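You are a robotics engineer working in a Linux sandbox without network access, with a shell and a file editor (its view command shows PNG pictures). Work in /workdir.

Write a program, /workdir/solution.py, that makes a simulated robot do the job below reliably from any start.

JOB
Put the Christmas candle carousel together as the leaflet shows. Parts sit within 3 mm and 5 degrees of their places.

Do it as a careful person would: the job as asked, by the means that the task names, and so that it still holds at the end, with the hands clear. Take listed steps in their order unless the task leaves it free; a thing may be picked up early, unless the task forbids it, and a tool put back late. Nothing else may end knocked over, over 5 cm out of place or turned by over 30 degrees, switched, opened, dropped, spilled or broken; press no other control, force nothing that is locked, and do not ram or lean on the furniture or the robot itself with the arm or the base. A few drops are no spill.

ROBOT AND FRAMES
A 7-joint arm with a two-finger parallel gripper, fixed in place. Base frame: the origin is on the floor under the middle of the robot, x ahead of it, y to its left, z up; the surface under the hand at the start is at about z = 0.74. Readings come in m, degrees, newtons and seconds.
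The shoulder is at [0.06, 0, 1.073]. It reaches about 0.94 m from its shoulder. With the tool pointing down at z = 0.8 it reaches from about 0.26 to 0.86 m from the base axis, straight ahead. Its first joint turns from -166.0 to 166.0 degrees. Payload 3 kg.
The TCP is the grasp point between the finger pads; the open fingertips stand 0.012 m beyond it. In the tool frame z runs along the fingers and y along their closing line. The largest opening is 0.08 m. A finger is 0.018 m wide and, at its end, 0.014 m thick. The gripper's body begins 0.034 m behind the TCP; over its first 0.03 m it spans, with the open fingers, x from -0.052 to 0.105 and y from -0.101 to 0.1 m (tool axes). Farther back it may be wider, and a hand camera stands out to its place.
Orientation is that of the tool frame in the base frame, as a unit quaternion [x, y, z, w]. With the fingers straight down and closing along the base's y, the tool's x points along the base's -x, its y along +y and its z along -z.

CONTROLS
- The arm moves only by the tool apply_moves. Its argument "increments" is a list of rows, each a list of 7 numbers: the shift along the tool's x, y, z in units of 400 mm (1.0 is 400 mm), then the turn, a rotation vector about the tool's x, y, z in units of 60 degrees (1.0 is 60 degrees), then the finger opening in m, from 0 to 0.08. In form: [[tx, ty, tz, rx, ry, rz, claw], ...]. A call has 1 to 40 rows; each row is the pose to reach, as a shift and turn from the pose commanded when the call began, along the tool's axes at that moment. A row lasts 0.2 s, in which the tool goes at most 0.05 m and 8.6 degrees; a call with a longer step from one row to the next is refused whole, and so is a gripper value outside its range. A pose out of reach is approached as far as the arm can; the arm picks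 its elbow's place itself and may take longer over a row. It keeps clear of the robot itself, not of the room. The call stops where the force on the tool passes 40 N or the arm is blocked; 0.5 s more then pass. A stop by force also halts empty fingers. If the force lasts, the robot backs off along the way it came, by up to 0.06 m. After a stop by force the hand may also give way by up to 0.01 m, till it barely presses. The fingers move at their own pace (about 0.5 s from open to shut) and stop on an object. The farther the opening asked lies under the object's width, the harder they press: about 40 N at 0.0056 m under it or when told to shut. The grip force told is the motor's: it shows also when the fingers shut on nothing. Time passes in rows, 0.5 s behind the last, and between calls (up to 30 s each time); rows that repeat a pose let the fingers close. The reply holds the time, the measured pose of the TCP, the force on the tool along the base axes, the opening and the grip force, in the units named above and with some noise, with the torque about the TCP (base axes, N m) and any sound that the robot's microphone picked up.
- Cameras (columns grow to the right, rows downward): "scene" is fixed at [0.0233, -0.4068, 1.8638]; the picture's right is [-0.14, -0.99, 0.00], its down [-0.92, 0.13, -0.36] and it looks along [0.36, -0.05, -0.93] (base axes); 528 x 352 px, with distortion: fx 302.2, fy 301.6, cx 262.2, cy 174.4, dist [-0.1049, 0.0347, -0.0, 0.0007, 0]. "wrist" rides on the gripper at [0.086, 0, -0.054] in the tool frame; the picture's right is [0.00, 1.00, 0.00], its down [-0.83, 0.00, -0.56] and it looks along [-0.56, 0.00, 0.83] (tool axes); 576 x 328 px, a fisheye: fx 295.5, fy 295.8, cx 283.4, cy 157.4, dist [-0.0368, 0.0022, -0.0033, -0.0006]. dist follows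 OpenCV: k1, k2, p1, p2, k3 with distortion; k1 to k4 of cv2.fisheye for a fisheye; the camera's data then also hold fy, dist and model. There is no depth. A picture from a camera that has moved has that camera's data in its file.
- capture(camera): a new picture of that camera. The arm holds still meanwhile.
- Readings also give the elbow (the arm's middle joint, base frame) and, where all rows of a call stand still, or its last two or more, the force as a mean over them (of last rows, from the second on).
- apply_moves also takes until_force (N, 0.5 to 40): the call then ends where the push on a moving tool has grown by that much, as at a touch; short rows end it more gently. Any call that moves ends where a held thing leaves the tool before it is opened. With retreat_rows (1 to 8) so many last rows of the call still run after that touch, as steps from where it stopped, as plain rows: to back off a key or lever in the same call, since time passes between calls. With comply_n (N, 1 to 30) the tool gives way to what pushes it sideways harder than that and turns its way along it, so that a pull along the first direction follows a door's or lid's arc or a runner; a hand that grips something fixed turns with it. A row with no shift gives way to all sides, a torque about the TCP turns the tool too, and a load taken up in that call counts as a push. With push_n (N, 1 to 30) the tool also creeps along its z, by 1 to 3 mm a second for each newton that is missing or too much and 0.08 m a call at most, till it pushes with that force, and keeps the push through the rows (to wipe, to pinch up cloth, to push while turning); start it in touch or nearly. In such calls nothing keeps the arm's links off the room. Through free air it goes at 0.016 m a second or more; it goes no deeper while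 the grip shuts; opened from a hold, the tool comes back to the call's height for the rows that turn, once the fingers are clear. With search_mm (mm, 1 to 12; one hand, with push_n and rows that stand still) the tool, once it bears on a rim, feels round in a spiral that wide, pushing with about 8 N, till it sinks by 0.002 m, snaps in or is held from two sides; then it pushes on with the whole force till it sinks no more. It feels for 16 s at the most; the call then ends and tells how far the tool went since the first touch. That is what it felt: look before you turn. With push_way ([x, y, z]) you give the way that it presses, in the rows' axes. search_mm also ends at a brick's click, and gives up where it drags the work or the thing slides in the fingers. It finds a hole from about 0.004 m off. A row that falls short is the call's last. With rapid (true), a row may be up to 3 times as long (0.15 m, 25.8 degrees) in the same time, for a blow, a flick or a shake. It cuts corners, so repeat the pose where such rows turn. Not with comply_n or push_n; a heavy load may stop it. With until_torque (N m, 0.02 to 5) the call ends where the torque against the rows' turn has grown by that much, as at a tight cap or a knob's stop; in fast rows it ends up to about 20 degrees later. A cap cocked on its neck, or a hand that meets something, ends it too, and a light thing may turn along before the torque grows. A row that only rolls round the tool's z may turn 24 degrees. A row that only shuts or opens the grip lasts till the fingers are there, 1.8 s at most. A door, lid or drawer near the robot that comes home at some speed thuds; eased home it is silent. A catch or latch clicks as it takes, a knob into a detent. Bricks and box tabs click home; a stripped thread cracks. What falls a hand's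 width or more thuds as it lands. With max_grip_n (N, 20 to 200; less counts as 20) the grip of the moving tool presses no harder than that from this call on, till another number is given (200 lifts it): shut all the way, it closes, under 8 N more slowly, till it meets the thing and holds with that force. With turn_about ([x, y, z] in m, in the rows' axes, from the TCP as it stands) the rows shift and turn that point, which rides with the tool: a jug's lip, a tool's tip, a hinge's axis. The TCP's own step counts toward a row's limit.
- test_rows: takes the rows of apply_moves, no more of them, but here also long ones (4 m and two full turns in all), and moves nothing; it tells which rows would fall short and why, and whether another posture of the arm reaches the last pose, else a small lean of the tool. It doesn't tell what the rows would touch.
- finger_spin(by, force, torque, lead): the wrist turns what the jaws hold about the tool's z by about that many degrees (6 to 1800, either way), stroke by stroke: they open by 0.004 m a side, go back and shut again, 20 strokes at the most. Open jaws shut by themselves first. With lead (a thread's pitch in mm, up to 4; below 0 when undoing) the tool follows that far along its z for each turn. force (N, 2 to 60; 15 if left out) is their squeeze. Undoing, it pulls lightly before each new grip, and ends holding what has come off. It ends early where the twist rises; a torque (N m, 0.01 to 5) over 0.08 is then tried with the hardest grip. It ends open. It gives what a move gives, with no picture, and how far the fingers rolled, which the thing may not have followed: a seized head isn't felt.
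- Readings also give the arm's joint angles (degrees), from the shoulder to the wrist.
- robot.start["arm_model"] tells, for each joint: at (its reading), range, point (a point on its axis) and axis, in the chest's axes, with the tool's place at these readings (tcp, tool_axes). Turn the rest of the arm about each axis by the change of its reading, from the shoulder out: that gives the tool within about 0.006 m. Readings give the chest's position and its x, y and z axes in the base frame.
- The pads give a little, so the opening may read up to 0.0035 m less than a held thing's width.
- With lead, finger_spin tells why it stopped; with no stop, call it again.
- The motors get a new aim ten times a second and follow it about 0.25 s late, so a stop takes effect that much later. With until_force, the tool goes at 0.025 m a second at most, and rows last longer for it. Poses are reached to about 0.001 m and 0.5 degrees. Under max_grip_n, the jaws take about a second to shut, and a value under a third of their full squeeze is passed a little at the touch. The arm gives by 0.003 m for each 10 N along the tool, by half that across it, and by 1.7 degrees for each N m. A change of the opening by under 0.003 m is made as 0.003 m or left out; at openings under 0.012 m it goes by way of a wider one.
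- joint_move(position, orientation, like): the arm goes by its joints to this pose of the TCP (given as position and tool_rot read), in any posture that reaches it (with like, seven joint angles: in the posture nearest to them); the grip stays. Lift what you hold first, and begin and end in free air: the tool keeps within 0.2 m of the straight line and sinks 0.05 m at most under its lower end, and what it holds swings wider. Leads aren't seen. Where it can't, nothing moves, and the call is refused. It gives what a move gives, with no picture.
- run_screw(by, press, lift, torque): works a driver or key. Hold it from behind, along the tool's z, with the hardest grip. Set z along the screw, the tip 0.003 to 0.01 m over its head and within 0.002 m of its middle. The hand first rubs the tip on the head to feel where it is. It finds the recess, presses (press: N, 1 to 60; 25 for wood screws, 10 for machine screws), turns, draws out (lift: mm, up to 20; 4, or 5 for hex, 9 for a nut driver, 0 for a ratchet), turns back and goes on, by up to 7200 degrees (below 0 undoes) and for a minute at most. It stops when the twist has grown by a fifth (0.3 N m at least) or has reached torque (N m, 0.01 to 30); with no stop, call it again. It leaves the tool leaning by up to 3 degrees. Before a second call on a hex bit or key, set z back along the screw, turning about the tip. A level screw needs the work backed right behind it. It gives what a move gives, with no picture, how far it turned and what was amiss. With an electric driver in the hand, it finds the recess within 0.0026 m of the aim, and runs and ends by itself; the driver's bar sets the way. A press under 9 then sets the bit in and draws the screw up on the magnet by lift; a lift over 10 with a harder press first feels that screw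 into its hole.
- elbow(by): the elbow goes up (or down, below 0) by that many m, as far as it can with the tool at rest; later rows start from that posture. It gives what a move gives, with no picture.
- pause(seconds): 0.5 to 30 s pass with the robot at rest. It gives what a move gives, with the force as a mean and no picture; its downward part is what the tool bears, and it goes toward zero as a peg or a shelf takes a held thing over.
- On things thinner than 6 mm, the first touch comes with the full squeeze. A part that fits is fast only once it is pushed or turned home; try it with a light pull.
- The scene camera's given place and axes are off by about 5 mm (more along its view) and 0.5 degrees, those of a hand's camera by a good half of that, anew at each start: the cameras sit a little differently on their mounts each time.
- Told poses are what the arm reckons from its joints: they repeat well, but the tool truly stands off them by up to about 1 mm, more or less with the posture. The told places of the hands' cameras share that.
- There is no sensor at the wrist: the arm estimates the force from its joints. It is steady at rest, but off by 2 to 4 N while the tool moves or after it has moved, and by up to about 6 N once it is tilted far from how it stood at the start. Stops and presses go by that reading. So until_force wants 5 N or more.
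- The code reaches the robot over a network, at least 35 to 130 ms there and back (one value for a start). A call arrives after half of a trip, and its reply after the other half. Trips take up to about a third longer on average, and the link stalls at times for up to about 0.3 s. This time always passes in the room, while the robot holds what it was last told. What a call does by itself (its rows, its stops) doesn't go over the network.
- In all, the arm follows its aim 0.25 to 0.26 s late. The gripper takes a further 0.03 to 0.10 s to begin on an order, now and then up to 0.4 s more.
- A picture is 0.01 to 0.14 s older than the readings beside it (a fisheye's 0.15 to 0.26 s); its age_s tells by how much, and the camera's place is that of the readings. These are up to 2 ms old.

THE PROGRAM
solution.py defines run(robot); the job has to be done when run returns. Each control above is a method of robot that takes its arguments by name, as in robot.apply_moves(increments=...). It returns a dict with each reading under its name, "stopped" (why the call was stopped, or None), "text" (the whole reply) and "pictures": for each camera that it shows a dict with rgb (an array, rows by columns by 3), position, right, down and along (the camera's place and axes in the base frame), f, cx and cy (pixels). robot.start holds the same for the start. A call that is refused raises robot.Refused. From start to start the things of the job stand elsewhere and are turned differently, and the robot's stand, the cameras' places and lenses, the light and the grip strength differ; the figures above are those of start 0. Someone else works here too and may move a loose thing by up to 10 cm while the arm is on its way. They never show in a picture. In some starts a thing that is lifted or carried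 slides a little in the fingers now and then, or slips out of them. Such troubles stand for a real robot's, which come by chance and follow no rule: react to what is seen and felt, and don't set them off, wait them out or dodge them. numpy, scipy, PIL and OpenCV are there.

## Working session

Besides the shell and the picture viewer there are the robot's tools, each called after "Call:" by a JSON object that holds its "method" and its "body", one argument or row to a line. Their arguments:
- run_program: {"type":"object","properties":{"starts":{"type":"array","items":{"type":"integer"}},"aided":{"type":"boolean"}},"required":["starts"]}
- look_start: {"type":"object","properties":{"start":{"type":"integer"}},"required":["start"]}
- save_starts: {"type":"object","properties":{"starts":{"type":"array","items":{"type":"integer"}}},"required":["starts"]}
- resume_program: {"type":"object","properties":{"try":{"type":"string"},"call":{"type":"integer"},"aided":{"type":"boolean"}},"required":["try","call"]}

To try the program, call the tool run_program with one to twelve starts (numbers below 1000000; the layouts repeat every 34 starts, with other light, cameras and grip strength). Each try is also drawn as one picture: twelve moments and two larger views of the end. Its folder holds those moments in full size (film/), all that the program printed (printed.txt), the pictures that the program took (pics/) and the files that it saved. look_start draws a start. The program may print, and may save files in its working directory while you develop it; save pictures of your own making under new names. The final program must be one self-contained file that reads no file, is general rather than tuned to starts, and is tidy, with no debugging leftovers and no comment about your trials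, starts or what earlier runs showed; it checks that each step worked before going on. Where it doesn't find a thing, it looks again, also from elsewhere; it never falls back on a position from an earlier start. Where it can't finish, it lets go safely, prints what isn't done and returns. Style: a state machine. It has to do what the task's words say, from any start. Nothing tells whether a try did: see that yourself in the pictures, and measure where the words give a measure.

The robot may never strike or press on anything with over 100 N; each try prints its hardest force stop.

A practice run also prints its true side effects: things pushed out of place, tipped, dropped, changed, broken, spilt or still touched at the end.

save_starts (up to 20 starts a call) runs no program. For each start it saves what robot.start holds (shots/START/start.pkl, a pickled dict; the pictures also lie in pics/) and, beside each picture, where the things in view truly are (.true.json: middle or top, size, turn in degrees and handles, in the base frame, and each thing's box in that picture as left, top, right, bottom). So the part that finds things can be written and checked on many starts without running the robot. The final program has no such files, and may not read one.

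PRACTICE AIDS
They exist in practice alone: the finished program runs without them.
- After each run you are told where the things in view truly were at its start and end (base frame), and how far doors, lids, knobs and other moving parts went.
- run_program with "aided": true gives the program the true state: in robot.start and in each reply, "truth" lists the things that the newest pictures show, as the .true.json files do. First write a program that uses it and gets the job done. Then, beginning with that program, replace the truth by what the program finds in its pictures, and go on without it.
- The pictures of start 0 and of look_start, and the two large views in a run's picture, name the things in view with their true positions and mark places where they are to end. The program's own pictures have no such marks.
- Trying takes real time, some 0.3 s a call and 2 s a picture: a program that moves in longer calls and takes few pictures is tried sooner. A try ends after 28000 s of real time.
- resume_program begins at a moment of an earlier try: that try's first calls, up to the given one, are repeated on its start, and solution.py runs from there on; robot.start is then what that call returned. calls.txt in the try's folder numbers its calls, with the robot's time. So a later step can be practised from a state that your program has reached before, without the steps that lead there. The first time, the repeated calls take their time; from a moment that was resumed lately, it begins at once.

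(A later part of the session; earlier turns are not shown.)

View /workdir/runs/024_start40/film.png

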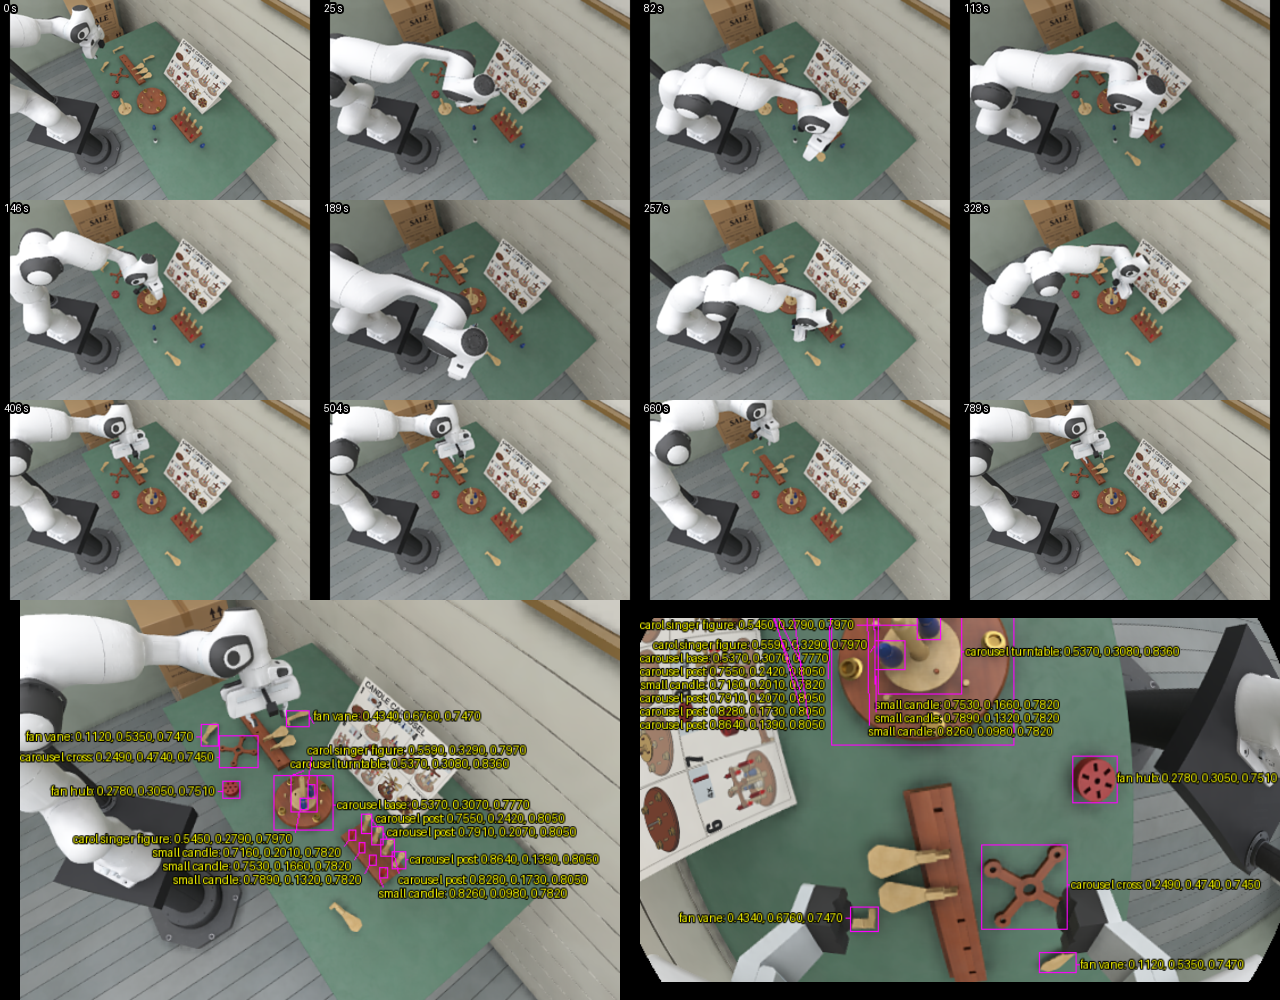

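```bash
cd /workdir && cat src/h_plan.py
```

```text
# ---------------------------------------------------------------- planning

# The tool's pose in the part's frame before and after the fingers shut, the part's width there, and a price.
Grip = namedtuple("Grip", "before after width cost")
# A part's pose in a seat or, with no seat, on the table.
Goal = namedtuple("Goal", "seat pose cost")
Plan = namedtuple("Plan", "cost part grip pick_joints seat goal goal_joints")
PLAY, STANDOFF = 10 * MM, 60 * MM


def grips(spot, width, cost, azimuths=range(0, 360, 15), leans=(0, 15, -15, 30, -30, 45), frames=(np.eye(4),), rolls=(0,), pitch=0):
    """Grips at a spot (mm) in each frame.

    `rolls` are angles about its x axis that the shutting fingers put right; the table then tips the part by `pitch`."""
    result = []
    for frame, azimuth, lean, roll in itertools.product(frames, azimuths, leans, rolls):
        tool = pose(turn(Z, azimuth) @ spot * MM, hand_axes(azimuth, lean))
        askew = pose(axes=turn(X, roll) @ turn(Y, pitch * (abs(roll) > 10)))
        result.append(Grip(frame @ askew @ tool, frame @ tool, width * MM, cost + (lean / 35) ** 2 + (roll / 16) ** 2))
    return result


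def lying_grips(rise, height, width):
    """Grips for a round part that lies with its x axis downward, `rise` mm above its middle line."""
    return grips((-rise, 0, height), width, 1, (0,), (35, 45, 55, 70, 90)) + grips((rise, 0, height), width, 1, (180,), (-55, -65, -90, -110))


BLOCK, TAB = pose((22 * MM, 0, 6.8 * MM)), pose((0, 0, -16 * MM), turn(X, 180))
ROOT, WAIST = BLADE @ pose((15.6 * MM, 0, -2.1 * MM), turn(Y, -6)), BLADE @ pose((63 * MM, 0, 0), turn(X, 13))
GRIPS = {
    "turntable": grips((0, 0, 122), 16, 0),
    "singer": grips((0, 0, 46), 16, 0, leans=(0, 20, 35, 40, 45)),
    "snowman": grips((0, 0, 41), 17.6, 0, leans=(0, 20, 35, 40, 45)),
    "post": grips((0, 0, 97), 17.6, 0),
    "cross": grips((0, 0, 14), 13, 0, (0,), (0,), ring(38, 4)) + grips((0, 0, 16), 13, 1.5, (0, 180), (0, 15, -15), ring(38, 4)),
    "candle": grips((0, 0, 55), 13.6, 0),
    "hub": grips((0, 0, 17), 53.8, 0),
    "vane": [grip for height in (7, 9) for grip in grips((0, 0, height), 11.6, (height - 7) / 4, (0,), (0, 10, -10), (BLOCK,),
                                                         (0, 7, -7, 14, -14, 19, 25, 30), 3.5)],
}

# All grips, with those that serve only to lay a part down elsewhere.
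ALL_GRIPS = GRIPS | {
    "turntable": GRIPS["turntable"] + grips((0, 0, 75), 16, 1, (0, 15, -15), (50, 56, 62, 106)),
    "singer": GRIPS["singer"] + grips((0, 0, 46), 16, 1, leans=(-15, -30)) + lying_grips(9, 46, 16),
    "snowman": GRIPS["snowman"] + grips((0, 0, 41), 17.6, 1, leans=(-15, -30)) + lying_grips(7.5, 41, 17.6),
    "post": GRIPS["post"] + lying_grips(7.5, 97, 17.6),
    "candle": GRIPS["candle"] + lying_grips(9.5, 58, 13.6),
    "hub": GRIPS["hub"] + grips((0, 0, 22), 53.8, 1, leans=(35, -55))
    + grips((0, 0, -1), 53.8, 1, (0, 180), (35, -55), (pose(axes=turn(X, 180)),)),
    "vane": GRIPS["vane"] + grips((0, 0, 8), 11.6, 0.5, (0, 180), (0, 10, -10, 22, -22, 34, -34), (BLOCK,), (0, 10, -10, 20, 30))
    + grips((0, 0, 7), 13.2, 0.5, (0, 180), (0, 15, -15), [BLOCK @ pose(axes=turn(X, roll)) for roll in (90, -90)], (0, 14, -14))
    + grips((0, 0, 14.4), 39.9, 1, (90, 270), (0,), (ROOT,)) + grips((0, 0, 16.9), 39.9, 2, (90, 270), (20, -20, 38, -38), (ROOT,))
    + grips((0, 0, 0), 9.6, 0.5, (90, 270), (0, 20, -20, 40, 55, 62, 68), (TAB,))
    + grips((0, 0, 10.7), 9.6, 1.5, (0, 180), (0,), [pose((0, 0, -13 * MM), turn(X, roll) @ turn(Z, 90)) for roll in (90, -90)], (11, -11)),
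}

# Fingers that only flank a vane's blade where it narrows, and so can draw it along the table.
LOOSE_GRIPS = [grip for height in (5, 6, 7, 8, 9)
               for grip in grips((0, 0, height), 30.5, height / 2, (0, 180), (0, 18, -18, 30, -30, 40, -40, 50), (WAIST,))]

# The rests in which a part may be let go on the table, with prices.
RELEASES = {"cross": {(0, 0, 0): 0}} | {name: {(0, 0, 0): 0, falls[0]: 20} for name, falls in FALLS.items()} | {
    "vane": {(-25, 12, 1): 0, (-18, 12, 1): 0.3, (-50, 12, 1): 1, (-8, 10, 1): 1.5, (20, 12, 1): 2, (38, 14, 1): 3,
             (-70, 17, 1): 2, (-82, 19, 1): 3.5, (-90, 12, 1): 6, (172, 0, 1): 20},
}


def skin(xs, ys, zs, spacing):
    """Points on the faces of a box; sizes in mm."""
    grid = np.stack(np.meshgrid(*(np.linspace(a, b, 2 + int(abs(b - a) / spacing)) for a, b in (xs, ys, zs))), -1)
    outer = np.ones(grid.shape[:3], bool)
    outer[1:-1, 1:-1, 1:-1] = False
    return grid[outer] * MM


FINGER_POINTS = np.vstack([skin((-9, 9), (0, 14), (-10, 12), 6), skin((-10, 10), (6, 20), (-20, -14), 7), skin((-10, 10), (10, 27), (-34, -25), 7)])
HAND_POINTS = np.vstack([skin((-21, 21), (-101, 101), (-60, -34), 9), skin((-31, 31), (-102, 102), (-100, -68), 12),
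                         skin((-52, -20), (-16, 16), (-82, -46), 9), skin((72, 106), (-15, 15), (-90, -53), 9),
                         skin((30, 72), (-15, 15), (-100, -78), 12), skin((-44, 44), (-90, 44), (-210, -106), 22)])
BALL_POINTS = unit(skin((-1, 1), (-1, 1), (-1, 1), 1.5))
SIGHT = np.linspace(0.2, 0.9, 12)[:, None]


class Relief:
    """The heights of all that stands on the table, grown sideways by each of several margins."""

    CELL, MARGINS, COSTS = 2 * MM, np.array([2, 4, 8, 20]) * MM, np.array([np.inf, 3.0, 1.0, 0.25, 0.0])

    def __init__(self, bodies, table):
        self.corner = table.min(0) - 0.05
        heights = np.full(((table.max(0) + 0.05 - self.corner) / self.CELL).astype(int), TABLE, np.float32)
        self.maps = [heights]
        for body in bodies:
            points = place(body.pose, body.shape.points)
            low, high = np.transpose(self.cells(np.array([points.min(0), points.max(0)])))
            cells, eye = pixel_grid(low, high + 1, 1), body.centre + 100 * Z
            rays = unit(np.insert(self.corner + cells * self.CELL, 2, TABLE, 1) - eye)
            heights[tuple(cells.T)] = np.maximum(heights[tuple(cells.T)], eye[2] + rays[:, 2] * cast([body], eye, rays)[0])
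        self.maps = [cv2.dilate(heights, cv2.getStructuringElement(cv2.MORPH_ELLIPSE, (2 * round(margin / self.CELL) + 1,) * 2))
                     for margin in self.MARGINS]

    def cells(self, points):
        cells = np.clip((points[..., :2] - self.corner) / self.CELL + 0.5, 0, np.array(self.maps[0].shape) - 1).astype(int)
        return cells[..., 0], cells[..., 1]

    def cost(self, points, headroom=1.0):
        """The price of each set of points for coming near things; `headroom` is the share of a margin needed above them."""
        cells = self.cells(points)
        return self.COSTS[sum((points[..., 2] - heights[cells]).min(-1) > max(MM, headroom * margin)
                              for heights, margin in zip(self.maps, self.MARGINS))]

    def arm_cost(self, kinematics, joints):
        _, points, axes = kinematics.forward(joints)
        elbow, wrist, last = points[:, 3], points[:, 5], points[:, 6] - 0.1 * axes[:, 6]
        centres = [last, wrist + 0.065 * axes[:, 5], wrist - 0.065 * axes[:, 5]] + [wrist + share * (elbow - wrist) for share in (0, 0.2, 0.4, 0.7)]
        return self.cost((np.stack(centres, 1)[:, :, None] + 0.07 * BALL_POINTS).reshape(len(joints), -1, 3))


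def placed(tools, points):
    return points @ tools[:, :3, :3].transpose(0, 2, 1) + tools[:, None, :3, 3]


def finger_points(openings):
    finger = FINGER_POINTS + np.reshape(openings, (-1, 1, 1)) / 2 * Y
    return np.concatenate([finger, finger * (1, -1, 1)], 1)


def clearance(body, point):
    """How far a body is from a point, seen from above."""
    return np.linalg.norm((place(body.pose, body.shape.points) - point)[:, :2], axis=1).min()


def stand_off(tool):
    """The pose from which the open fingers slide down along their pads to this one."""
    return shifted(tool, STANDOFF * unit(Z - tool[2, 1] * tool[:3, 1]))


class Planner:
    """Chooses parts, grips, seats and ways so that the arm is at ease and keeps clear of things."""

    SPIN_COST, DETOUR_COST, HIGH_COST = 1.0, 3.5, 5.0
    ELBOW_ROOM, BASE_REACH = 0.25, (0.425, 0.712)

    def __init__(self, kinematics, bench):
        self.kinematics, self.bench = kinematics, bench
        self.mishaps = []

    def relief(self, without=(), extra=()):
        return Relief([body for body in (*self.bench.bodies, *extra) if body not in without], self.bench.table)

    def rate(self, relief, tools, openings):
        """The price of each tool pose, and the posture in which the arm stands off from it."""
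        _, first, back = np.unique(np.round(tools.reshape(-1, 16) + 0.1234567, 4), axis=0, return_index=True, return_inverse=True)
        tools, openings = tools[first], openings[first]
        costs, joints = np.full(len(tools), np.inf), np.zeros((len(tools), 7))
        for part in np.array_split(np.flatnonzero(tools[:, 2, 2] < -0.3), 1 + len(tools) // 300):
            costs[part] = (relief.cost(placed(tools[part], finger_points(openings[part])), 0)
                           + relief.cost(placed(tools[part], HAND_POINTS), 0.5))
        free = np.flatnonzero(np.isfinite(costs))
        if len(free):
            low, low_strain = self.kinematics.postures(tools[free])
            above = np.array([stand_off(tool) for tool in tools[free]])
            joints[free], strain = self.kinematics.solve(above, low, 16)
            strain = np.maximum(strain, low_strain)
            costs[free] += strain + np.maximum(0, strain - 3) ** 2 + relief.arm_cost(self.kinematics, low)
            costs[free[np.isinf(relief.cost(placed(above, HAND_POINTS), 0.5))]] = np.inf
        return (costs + self.wariness(tools))[back], joints[back]

    def wariness(self, tools):
        """A price on poses like those at which things have gone wrong again and again."""
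        repeats = sum(np.exp(-np.sum(((tools - mishap) / (0.5, 0.5, 0.5, 0.15)) ** 2, (1, 2))) for mishap in self.mishaps)
        return 2 * np.maximum(0, repeats - 0.7)

    def rate_picks(self, part, choices, without=(), extra=()):
        """Like rate, for grips on a part that lies on the table; the camera should see the part on the way."""
        before, after, widths, prices = map(np.array, zip(*choices))
        relief, tools = self.relief([part, *without], extra), settled(part) @ before
        costs, joints = self.rate(relief, tools, widths + PLAY)
        if part.pose[2, 2] > 0.98:
            # A vane that stands in its rack jams there if the fingers roll it.
            costs[np.abs(before - after).max((1, 2)) > 0.01] = np.inf
        sight = placed(tools, SIGHT * (0.086, 0, -0.054)) + SIGHT * STANDOFF * Z
        return costs + prices + 3 * (relief.cost(sight) > 1), joints

    def rate_goals(self, goals, choices, without):
        """Like rate, for each goal and each grip."""
        _, after, widths, _ = map(np.array, zip(*choices))
        tools = np.concatenate([goal.pose @ after for goal in goals])
        costs, joints = self.rate(self.relief(without), tools, np.tile(widths + PLAY, len(goals)))
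        return costs.reshape(len(goals), -1) + [[goal.cost] for goal in goals], joints

    def best(self, parts, goals, choices):
        """The cheapest plan to bring one of some like parts to one of the goals."""
        goal_costs, goal_joints = self.rate_goals(goals, choices, parts if len(parts) == 1 else ())
        plans = []
        for part in parts:
            pick_costs, pick_joints = self.rate_picks(part, choices) if part in self.bench.bodies else (0.0, [None])
            costs = goal_costs + pick_costs
            goal, grip = np.unravel_index(costs.argmin(), costs.shape)
            plans.append(Plan(costs.min(), part, choices[grip], pick_joints[grip], *goals[goal][:2], goal_joints[costs.argmin()]))
        return cheapest(plans)

    def turn_costs(self, name, frame, seats):
        """For each seat of the turntable or hub, and each 15 degrees of its turn: how much dearer it is to fill than at best."""
        relief = self.relief(self.bench.stack(self.bench.named(name)[0]), [Body(name, SHAPES[name], frame)])
        first = ROTOR[name][0]
        _, after, widths, prices = map(np.array, zip(*GRIPS[first.names[-1]]))
        tools = np.concatenate([frame @ turned @ first.frame @ after for turned in ring(0, 24)])
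        costs = np.minimum(20, (self.rate(relief, tools, np.tile(widths + PLAY, 24))[0].reshape(24, -1) + prices).min(1))
        return np.array([np.roll(costs, -round(heading(seat.frame[:3, 0]) / 15)) for seat in seats]) - costs.min()

    def spin_for(self, seats):
        """By how many degrees to turn the turntable so that a figure's seat is easy to reach."""
        costs = self.turn_costs("turntable", self.bench.carrier(seats[0]).pose, seats)
        turns = wrap(15.0 * np.arange(24))
        best = np.argmin(np.minimum(costs, self.SPIN_COST).sum(0) + np.abs(turns) / 2000)
        return turns[best] if costs[:, 0].min() > self.SPIN_COST else 0.0

    def base_shift(self):
        """The roomiest shift that brings all candle cups of the base within easy reach; zero if there is no need."""
        base = self.bench.named("base")[0]
        inward = (self.kinematics.shoulder - base.position) * (1, 1, 0)
        excess = np.linalg.norm(inward) - np.clip(np.linalg.norm(inward), *self.BASE_REACH)
        if excess == 0 or all(seat in self.bench.seated for seat in CUPS):
            return np.zeros(3)
        fixed = self.bench.named("leaflet", "vane rack", "post rack")
        shifts = [(excess + 0.012 * np.sign(excess)) * (unit(inward) + side * np.cross(Z, unit(inward))) for side in (0, 0.25, -0.25, 0.5, -0.5)]
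        return max(shifts, key=lambda shift: min([0.125] + [clearance(body, base.position + shift) for body in fixed]))

    def seat_goals(self, seats):
        name, carrier = seats[0].names[0], self.bench.carrier(seats[0])
        turns = ring(0, 360 // seats[0].period)
        costs = np.zeros(len(turns))
        if name in ROTOR:
            later = self.turn_costs(name, carrier.pose @ seats[0].frame, ROTOR[name])
            costs = np.minimum(later, self.SPIN_COST if name == "turntable" else np.inf).sum(0)
        return [Goal(seat, carrier.pose @ seat.frame @ turned, cost) for seat in seats for turned, cost in zip(turns, costs - costs.min())]

    def table_goals(self, part):
        """Poses for a part at the roomiest spot in easy reach."""
        table = self.bench.table
        spots = np.insert(pixel_grid(table.min(0), table.max(0), 0.02), 2, TABLE, 1)
        spots = spots[np.linalg.norm(spots - self.bench.named("base")[0].position - self.base_shift(), axis=1) > self.ELBOW_ROOM + 0.02]
        others = np.vstack([place(body.pose, body.shape.points[::9]) for body in self.bench.bodies if body is not part])
        room = np.minimum(KDTree(others[:, :2]).query(spots[:, :2])[0], inset(table, spots))
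        reach = np.linalg.norm((spots - self.kinematics.shoulder)[:, :2], axis=1)
        way = np.linalg.norm(spots - part.centre, axis=1)
        spot = spots[np.argmax(np.minimum(room, 0.13) - 1.5 * (reach - 0.5) ** 2 - 0.03 * way)]
        frames = [(turned @ resting(part.shape, *rest), cost)
                  for turned in ring(0, 12) for rest, cost in RELEASES.get(part.name, {(0, 0, 0): 0.0}).items()]
        return [Goal(None, shifted(frame, (spot - place(frame, part.shape.centre)) * (1, 1, 0)), cost) for frame, cost in frames]

    def pick_costs(self, part, without=(), extra=()):
        return self.rate_picks(part, ALL_GRIPS[part.name], without, extra)[0]

    def lay_aside(self, part):
        handy = [ALL_GRIPS[part.name][number] for number in np.argsort(self.pick_costs(part))[:20]]
        return self.best([part], self.table_goals(part), handy)

    def remedies(self, part):
        """Plans for a part that is hard to grip: to draw it nearer, or to lay aside what keeps the hand from it."""
        hindering = sorted(self.bench.loose(*GRIPS), key=lambda other: np.linalg.norm(other.centre - part.centre))[1:9]
        least = self.pick_costs(part, hindering).min()
        if part.name == "vane" and least > self.HIGH_COST:
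            yield self.best([part], [Goal(None, shifted(settled(part), 0.07 * unit(part.pose[:3, 0] * (1, 1, 0))), 0.0)], LOOSE_GRIPS)
        for other in hindering[::-1]:
            rest = [body for body in hindering if body is not other]
            if self.pick_costs(part, rest).min() <= least + 3.5:
                hindering = rest
        yield from map(self.lay_aside, hindering)

    def detour(self, part):
        """The first step toward a handier place for a part."""
        plan = self.lay_aside(part)
        if plan.cost > self.HIGH_COST:
            plan = cheapest([plan] + [other._replace(cost=other.cost + self.HIGH_COST) for other in self.remedies(part)])
        return plan._replace(cost=plan.cost + self.DETOUR_COST)

    def fill(self, seats, names):
        """The plan for the next of these seats; a part that cannot go straight there makes a detour."""
        goals, parts = self.seat_goals(seats), self.bench.loose(*names)
        plan = cheapest(self.best(self.bench.loose(name), goals, GRIPS[name]) for name in names)
        if plan.cost < self.HIGH_COST:
            return plan
        seat_cost, detour = self.rate_goals(goals, GRIPS[plan.part.name], parts)[0].min(), cheapest(map(self.detour, parts))
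        return detour if detour.cost + seat_cost < plan.cost else plan

    def crowded(self, part):
        """Whether a part lies in the base's way, or will be too near the carousel to be gripped when its turn comes."""
        shift = self.base_shift()
        carousel = Body("carousel", carousel_shape(part.name), shifted(self.bench.named("base")[0].pose, shift))
        if np.linalg.norm(part.centre - carousel.position) > self.ELBOW_ROOM:
            return False
        return (shift.any() and clearance(part, carousel.position) < 0.115
                or self.pick_costs(part, extra=[carousel]).min() > self.pick_costs(part).min() + 3)

    def ladder(self, relief, points, tool, joints):
        """Poses with postures that lead up from a tool pose: straight up or, where that strains the arm, toward its middle reach."""
        shoulder, rungs = self.kinematics.shoulder, [(tool, joints)]
        easings = np.array(list(itertools.product((0, 0.015, 0.035), (0, 0.25))))
        while tool[2, 3] < TABLE + 0.42:
            outward = (tool[:3, 3] - 0.2 * tool[:3, 2] - shoulder) * (1, 1, 0)
            aside, upright = unit(0.48 * unit(outward) - outward), spin_of(swing(tool[:3, 2], -Z))
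            tools = np.array([pose(tool[:3, 3] + 0.04 * Z + shift * aside, spin(share * upright) @ tool[:3, :3]) for shift, share in easings])
            postures, strain = self.kinematics.solve(tools, [joints] * len(tools), 12)
            costs = strain + easings @ (30, 2)
            costs[1:] += 4 * relief.cost(placed(tools[1:], points) - 0.02 * Z)
            costs[np.abs(postures - joints).max(1) > 30] = np.inf
            if np.isinf(costs.min()):
                break
            tool, joints = tools[costs.argmin()], postures[costs.argmin()]
            rungs.append((tool, joints))
        return rungs

    def route(self, start, end, load, floor):
        """Poses that lead up from the start, poses with postures between which the joints swing clear, and poses down to the end."""
        relief, points = self.relief(), np.vstack([HAND_POINTS, finger_points(0.08)[0], finger_points(0.02)[0], load])
        ladders = [self.ladder(relief, points, *start), self.ladder(relief, points, *end)]
        best, least = None, np.inf
        for detour, height in itertools.product((False, True), np.arange(floor, TABLE + 0.46, 0.04)):
            up, down = (rungs[:1 + sum(tool[2, 3] < height for tool, _ in rungs)] for rungs in ladders)
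            stops = [up[-1], down[-1]]
            if detour:
                high = [(np.clip(heading(tool[:3, 3] - self.kinematics.shoulder) - joints[2], -155, 155), -12, joints[2], 113, 0, 77, joints[6])
                        for tool, joints in stops]
                stops[1:1] = zip(self.kinematics.forward(high)[0], np.array(high))
            path = np.vstack([np.linspace(first[1], second[1], 40) for first, second in zip(stops, stops[1:])])
            nearness = relief.cost(placed(self.kinematics.forward(path)[0], points), 2).max()
            cost = 4 * nearness + 0.3 * relief.arm_cost(self.kinematics, path).max() + 0.5 * detour + height - floor
            if cost < least:
                best, least = ([tool for tool, _ in up], stops, [tool for tool, _ in down[::-1]]), cost
            if cost < 0.5:
                break
        if least > 5:
            raise Trouble("the arm finds no clear way")
        log("route", least, len(best[1])) if least > 0.5 else 0
        return best


def cheapest(plans):
    return min(plans, key=lambda plan: plan.cost)
```

```bash
cd /workdir && cat src/g_arm.py; cat dev.py | head -120
```

```text
# ---------------------------------------------------------------- the arm

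class Trouble(Exception):
    """A step did not work out."""


def hand_axes(azimuth, lean=0.0):
    """Fingers down, camera looking toward the azimuth; a positive lean swings the fingers that way."""
    return turn(Z, azimuth) @ turn(Y, -lean) @ np.diag([-1.0, 1.0, -1.0])


class Kinematics:
    """Forward and inverse kinematics for many postures at once; angles in degrees."""

    def __init__(self, start):
        model, chest = start["arm_model"], np.array(start["chest position"])
        self.zero = np.array(model["at"], float)
        self.low, self.high = np.array(model["range"], float).T
        self.points, self.axes = np.array(model["point"]) + chest, unit(model["axis"])
        self.tool = pose(start["position"], Rotation.from_quat(start["tool_rot"]).as_matrix())
        self.shoulder = self.points[0]

    def forward(self, joints):
        """Tool poses, and a point and the direction of each joint's axis."""
        angles = np.radians(np.atleast_2d(joints) - self.zero)
        frames = np.tile(np.eye(4), (len(angles), 1, 1))
        step, points, axes = frames.copy(), [], []
        for point, axis, a in zip(self.points, self.axes, angles.T[:, :, None, None]):
            points.append(frames[:, :3, :3] @ point + frames[:, :3, 3])
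            axes.append(frames[:, :3, :3] @ axis)
            skew = np.cross(np.eye(3), axis)
            step[:, :3, :3] = np.eye(3) + np.sin(a) * skew + (1 - np.cos(a)) * (skew @ skew)
            step[:, :3, 3] = point - step[:, :3, :3] @ point
            frames = frames @ step
        return frames @ self.tool, np.stack(points, 1), np.stack(axes, 1)

    def strain(self, joints):
        """Per joint: how awkward a posture is."""
        near_limit = np.maximum(0, 1 - np.minimum(joints - self.low, self.high - joints) / (20, 20, 20, 14, 20, 25, 25))
        result = 3 * near_limit ** 2 + (joints / (1e3, 1e3, 50, 1e3, 75, 1e3, 1e3)) ** 2
        result[..., 0] += np.maximum(0, (np.abs(joints[..., 0]) - 105) / 18) ** 2
        result[..., 3] += 3 * np.maximum(0, np.maximum((52 - joints[..., 3]) / 25, (joints[..., 3] - 158) / 14)) ** 2
        result[..., 5] += 0.5 * np.exp(-(joints[..., 5] / 15) ** 2)
        return result

    def solve(self, goals, joints, rounds=36):
        """Postures near the given ones that reach the goals, and their strain (infinite where none does)."""
        goals, joints = np.array(goals), np.array(joints, float)
        low, high, free = self.low + (3, 3, 3, 25, 3, 4, 10), self.high - (4, 4, 4, 4, 4, 4, 10), np.ones(joints.shape)
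        for count in range(rounds):
            tools, points, axes = self.forward(joints)
            twists = Rotation.from_matrix(goals[:, :3, :3] @ tools[:, :3, :3].transpose(0, 2, 1)).as_rotvec()
            error = np.hstack([goals[:, :3, 3] - tools[:, :3, 3], 0.3 * twists])
            slopes = np.concatenate([np.cross(axes, tools[:, None, :3, 3] - points), 0.3 * axes], 2) * free[:, :, None]
            ease = 2 * (self.strain(joints - 0.5) - self.strain(joints + 0.5)) * (count < rounds - 6)
            ease /= np.maximum(1, np.abs(ease).max(1, keepdims=True) / 0.15)
            wanted = error - np.einsum("njk,nj->nk", slopes, ease)
            square = slopes.transpose(0, 2, 1) @ slopes + 2e-4 * np.eye(6)
            step = ease + (slopes @ np.linalg.solve(square, wanted[:, :, None]))[:, :, 0]
            step *= np.minimum(1, 0.4 / (np.abs(step).max(1, keepdims=True) + 1e-9))
            moved = joints + np.degrees(step)
            joints = np.clip(moved, low, high)
            free = (moved > low) & (moved < high)
        return joints, np.where(np.linalg.norm(error, axis=1) < 0.5 * MM, self.strain(joints).sum(1), np.inf)

    def postures(self, goals):
        """The easiest posture for each goal, and its strain."""
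        goals = np.array(goals)
        bearing, seeds = heading((goals[:, :3, 3] - self.shoulder).T), []
        roll = wrap(bearing - heading(goals[:, :3, 1].T) + 135) - 45
        for side, pitch in ((0, 25), (-1, 25), (1, 25), (-1, -25), (1, -25)):
            seed = np.tile([60.0 * side, pitch, -65 * side, 130, 1.4 * pitch * side, 50, 0], (len(goals), 1))
            seed[:, 0] += bearing
            seed[:, 6] = np.clip(roll, self.low[6] + 15, self.high[6] - 15)
            seeds.append(seed)
        joints, strain = self.solve(np.tile(goals, (len(seeds), 1, 1)), np.vstack(seeds))
        best = strain.reshape(len(seeds), -1).argmin(0) * len(goals) + np.arange(len(goals))
        return joints[best], strain[best]


class Arm:
    """Moves the tool to poses in the base frame and keeps the newest readings."""

    def __init__(self, robot):
        self.robot = robot
        self.kinematics = Kinematics(robot.start)
        self.claw = 0.08
        self._read(robot.start)
        self.aim = self.tool

    def _read(self, reply):
        self.tool = pose(reply["position"], Rotation.from_quat(reply["tool_rot"]).as_matrix())
        self.joints = np.array(reply["joint angles"], float)
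        self.force = np.array(reply.get("mean force", reply["contact_force"]), float) #dev
        self.opening = reply["width"]
        self.text = reply["text"]
        self.short = "out of reach" in self.text
        self.stopped = reply["stopped"]
        log("HEARD", [line for line in self.text.split("\n") if "sound" in line.lower() or "heard" in line.lower()]) if "sound" in self.text.lower() or "heard" in self.text.lower() else 0
        if self.stopped or self.short:
            self.aim = self.tool

    def _rows(self, goals, **options):
        steps = [inverse(self.aim) @ goal for goal in goals]
        rows = [[*map(float, step[:3, 3] / 0.4), *map(float, np.degrees(spin_of(step)) / 60), float(self.claw)]
                for step in steps]
        reply = self.robot.apply_moves(increments=rows, **options)
        path, self.aim = [self.aim, *goals], goals[-1]
        self._read(reply)
        if "on the row's line" in self.text:
            self.aim = min(map(self._nearest, path, goals), key=lambda frame: apart(frame, self.tool))

    def _nearest(self, start, end):
        way = (end - start)[:3, 3]
        return between(start, end, np.clip((self.tool - start)[:3, 3] @ way / (way @ way + 1e-12), 0, 1))

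    def glide(self, *goals, step=0.042, degrees=7.5, rest=0, **options):
        """Goes through the goals in straight lines; tells whether it got to the last."""
        path = [self.aim]
        for goal in goals:
            start = path[-1]
            distance, bend = apart(start, goal)
            count = max(1, int(np.ceil(max(distance / step, bend / degrees))))
            path += [between(start, goal, (k + 1) / count) for k in range(count)]
        path = path[1:] + path[-1:] * rest
        for first in range(0, len(path), 40):
            self._rows(path[first:first + 40], **options)
            if self.stopped or self.short:
                return False
        return True

    def move(self, *goals, **options):
        """Like glide, through what should be free air."""
        if goals and not self.glide(*goals, **options):
            raise Trouble(self.stopped or "the pose is out of reach")

    def jump(self, goal, joints):
        """Goes by the joints; a long or sagging way in stages."""
        heights = self.kinematics.forward(np.linspace(self.joints, joints, 9))[0][:, 2, 3]
        length, sag = np.abs((joints - self.joints) / (50, 60, 60, 80, 120, 90, 200)).max(), heights[[0, -1]].min() - heights.min()
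        stages = np.linspace(self.joints, joints, 2 + int(length + np.sqrt(sag / 0.012)))[1:]
        for tool, like in zip([*self.kinematics.forward(stages)[0][:-1], goal], stages):
            reply = self.robot.joint_move(position=tool[:3, 3].tolist(), like=like.tolist(),
                                          orientation=Rotation.from_matrix(tool[:3, :3]).as_quat().tolist())
            self.aim = tool
            self._read(reply)
            if self.stopped:
                raise Trouble(self.stopped)

    def swing(self, stops):
        """Goes from one pose and posture to the next; gives up where the arm has picked another posture."""
        for (_, foreseen), stop in itertools.pairwise(stops):
            if np.abs(self.joints - foreseen).max() > 12:
                return False
            self.jump(*stop)
        return True

    def rest(self):
        self._read(self.robot.pause(seconds=0.5))

    def fingers(self, opening, rest=1):
        """Under a limit on the grip, even a high one, the jaws shut slowly and do not strike."""
        self.claw = min(0.08, opening)
        self.glide(self.aim, rest=rest, max_grip_n=150)


"""dev helpers: load the source modules into one namespace"""
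import glob,os,json,sys,pickle,re,time
_here=os.path.dirname(os.path.abspath(__file__))
for _f in sorted(glob.glob(_here+'/src/[a-y]_*.py')): exec(compile(open(_f).read(),_f,'exec'))
np.set_printoptions(precision=4,suppress=True,linewidth=170)
def loadpic(path):
    p=json.load(open(path[:-4]+'.json')); p['rgb']=cv2.imread(path)[:,:,::-1].copy(); return p
def shot(s): return pickle.load(open(f'{_here}/shots/{s}/start.pkl','rb'))
def draw(view,bodies,scale=3,crop=None,others=(),reach=3,size=None):
    pts=[];
    for b in bodies:
        o=[x for x in list(bodies)+list(others) if x is not b]
        e=match_edges(view,b,o,reach); pts.append((view.project(place(b.pose,e.points)),e.found))
    allp=np.vstack([p for p,_ in pts]+[np.zeros((0,2))])
    if crop=='auto' and len(allp):
        lo=allp.min(0)-8; hi=allp.max(0)+8; c=(lo+hi)/2; r=(hi-lo).max()/2; lo=c-r; scale=size/(2*r); wh=(size,size)
    elif crop=='auto': lo=np.zeros(2); scale=size/view.size[0]; wh=(size,size)
    elif crop is None: lo=np.zeros(2); wh=tuple((view.size*scale).astype(int))
    else: lo=np.array(crop[:2],float); wh=(int((crop[2]-crop[0])*scale),int((crop[3]-crop[1])*scale))
    im=cv2.warpAffine(np.ascontiguousarray(view.rgb[:,:,::-1]).astype('u1'),np.array([[scale,0,-lo[0]*scale],[0,scale,-lo[1]*scale]]),wh,flags=cv2.INTER_CUBIC)
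    for p,f in pts:
        for q,w in zip((p-lo)*scale,f):
            cv2.circle(im,tuple((q*16).astype(int)),16 if scale>1.6 else 4,(255,255,0) if w>0.3 else (255,0,255),-1,cv2.LINE_AA,4)
    return im
def sheet(ims,cols,path='/workdir/tmp/a.png'):
    h=max(i.shape[0] for i in ims); w=max(i.shape[1] for i in ims)
    ims=[np.pad(i,((0,h-i.shape[0]),(0,w-i.shape[1]),(0,0))) for i in ims]
    while len(ims)%cols: ims.append(ims[0]*0)
    cv2.imwrite(path,np.vstack([np.hstack(ims[i:i+cols]) for i in range(0,len(ims),cols)]))
def rundir(r,s=None): return sorted(glob.glob(f'{_here}/runs/{int(r):03d}_start{"*" if s is None else s}'))[0]
def starts_of(r): return sorted(int(d.split('start')[-1]) for d in glob.glob(f'{_here}/runs/{int(r):03d}_start*'))
def readlog(r,s=None):
    out=[]; f=open(rundir(r,s)+'/log.pkl','rb')
    while True:
        try: out.append(pickle.load(f))
        except Exception: return out
NOMINAL = pose((0.0862,0,-0.0546), turn(Y,-34.22) @ turn(Z,90))
def runviews(r,s=None,mount=NOMINAL):
    d=rundir(r,s); files=sorted(glob.glob(d+'/pics/*_wrist.png'),key=lambda f:int(os.path.basename(f).split('_')[0])); out=[]; last=None
    for it in readlog(r,s):
        rep=it[2]
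        if isinstance(rep,dict) and 'position' in rep: last=rep
        if isinstance(rep,dict) and rep.get('pictures',{}).get('wrist') is not None:
            p=dict(rep['pictures']['wrist']); p['rgb']=cv2.imread(files[len(out)])[:,:,::-1]
            T=pose(last['position'],Rotation.from_quat(last['tool_rot']).as_matrix())
            v=View(p,T@mount,T,last['width']); v.call=it[3] if len(it)>3 else 0; out.append(v)
    return out
exec(open(_here+'/devtail.py').read())
def jobat(r,s,call,name=''):
    """the job as it was at the last state that began at or before that call"""
    f=[x for x in sorted(glob.glob(rundir(r,s)+f'/states/*{name}.pkl'),key=lambda x:(os.path.basename(x)[:4],os.path.getmtime(x))) if int(os.path.basename(x)[:4])<=call][-1]
    class R: start=pickle.load(open(rundir(r,s)+'/states/start.pk','rb'))
    j=Job(R); unpack(j,pickle.load(open(f,'rb'))); j.file=f; return j
@functools.cache
def _caps(r,s):
    files=sorted(glob.glob(rundir(r,s)+'/pics/*_wrist.png'),key=lambda f:int(os.path.basename(f).split('_')[0])); out={}
    for it in readlog(r,s):
        rep=it[2]
        if isinstance(rep,dict) and 'position' in rep: last=rep
        if isinstance(rep,dict) and rep.get('pictures',{}).get('wrist') is not None and len(out)<len(files): out[it[3]]=(files[len(out)],rep['pictures']['wrist'],last)
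    return out
def viewat(r,s,call,j):
    f,p,last=_caps(r,s)[call]; T=toolof(last)
    v=View(dict(p,rgb=cv2.imread(f)[:,:,::-1]),T@j.mount,T,last['width'],1.5,j.bench.table); v.call=call
    if j.held is not None: v.hand.append(Body(j.plan.part.name,j.plan.part.shape,T@j.held))
    return v
def toolof(r): return pose(r['position'],Rotation.from_quat(r['tool_rot']).as_matrix())
caps=_caps
```

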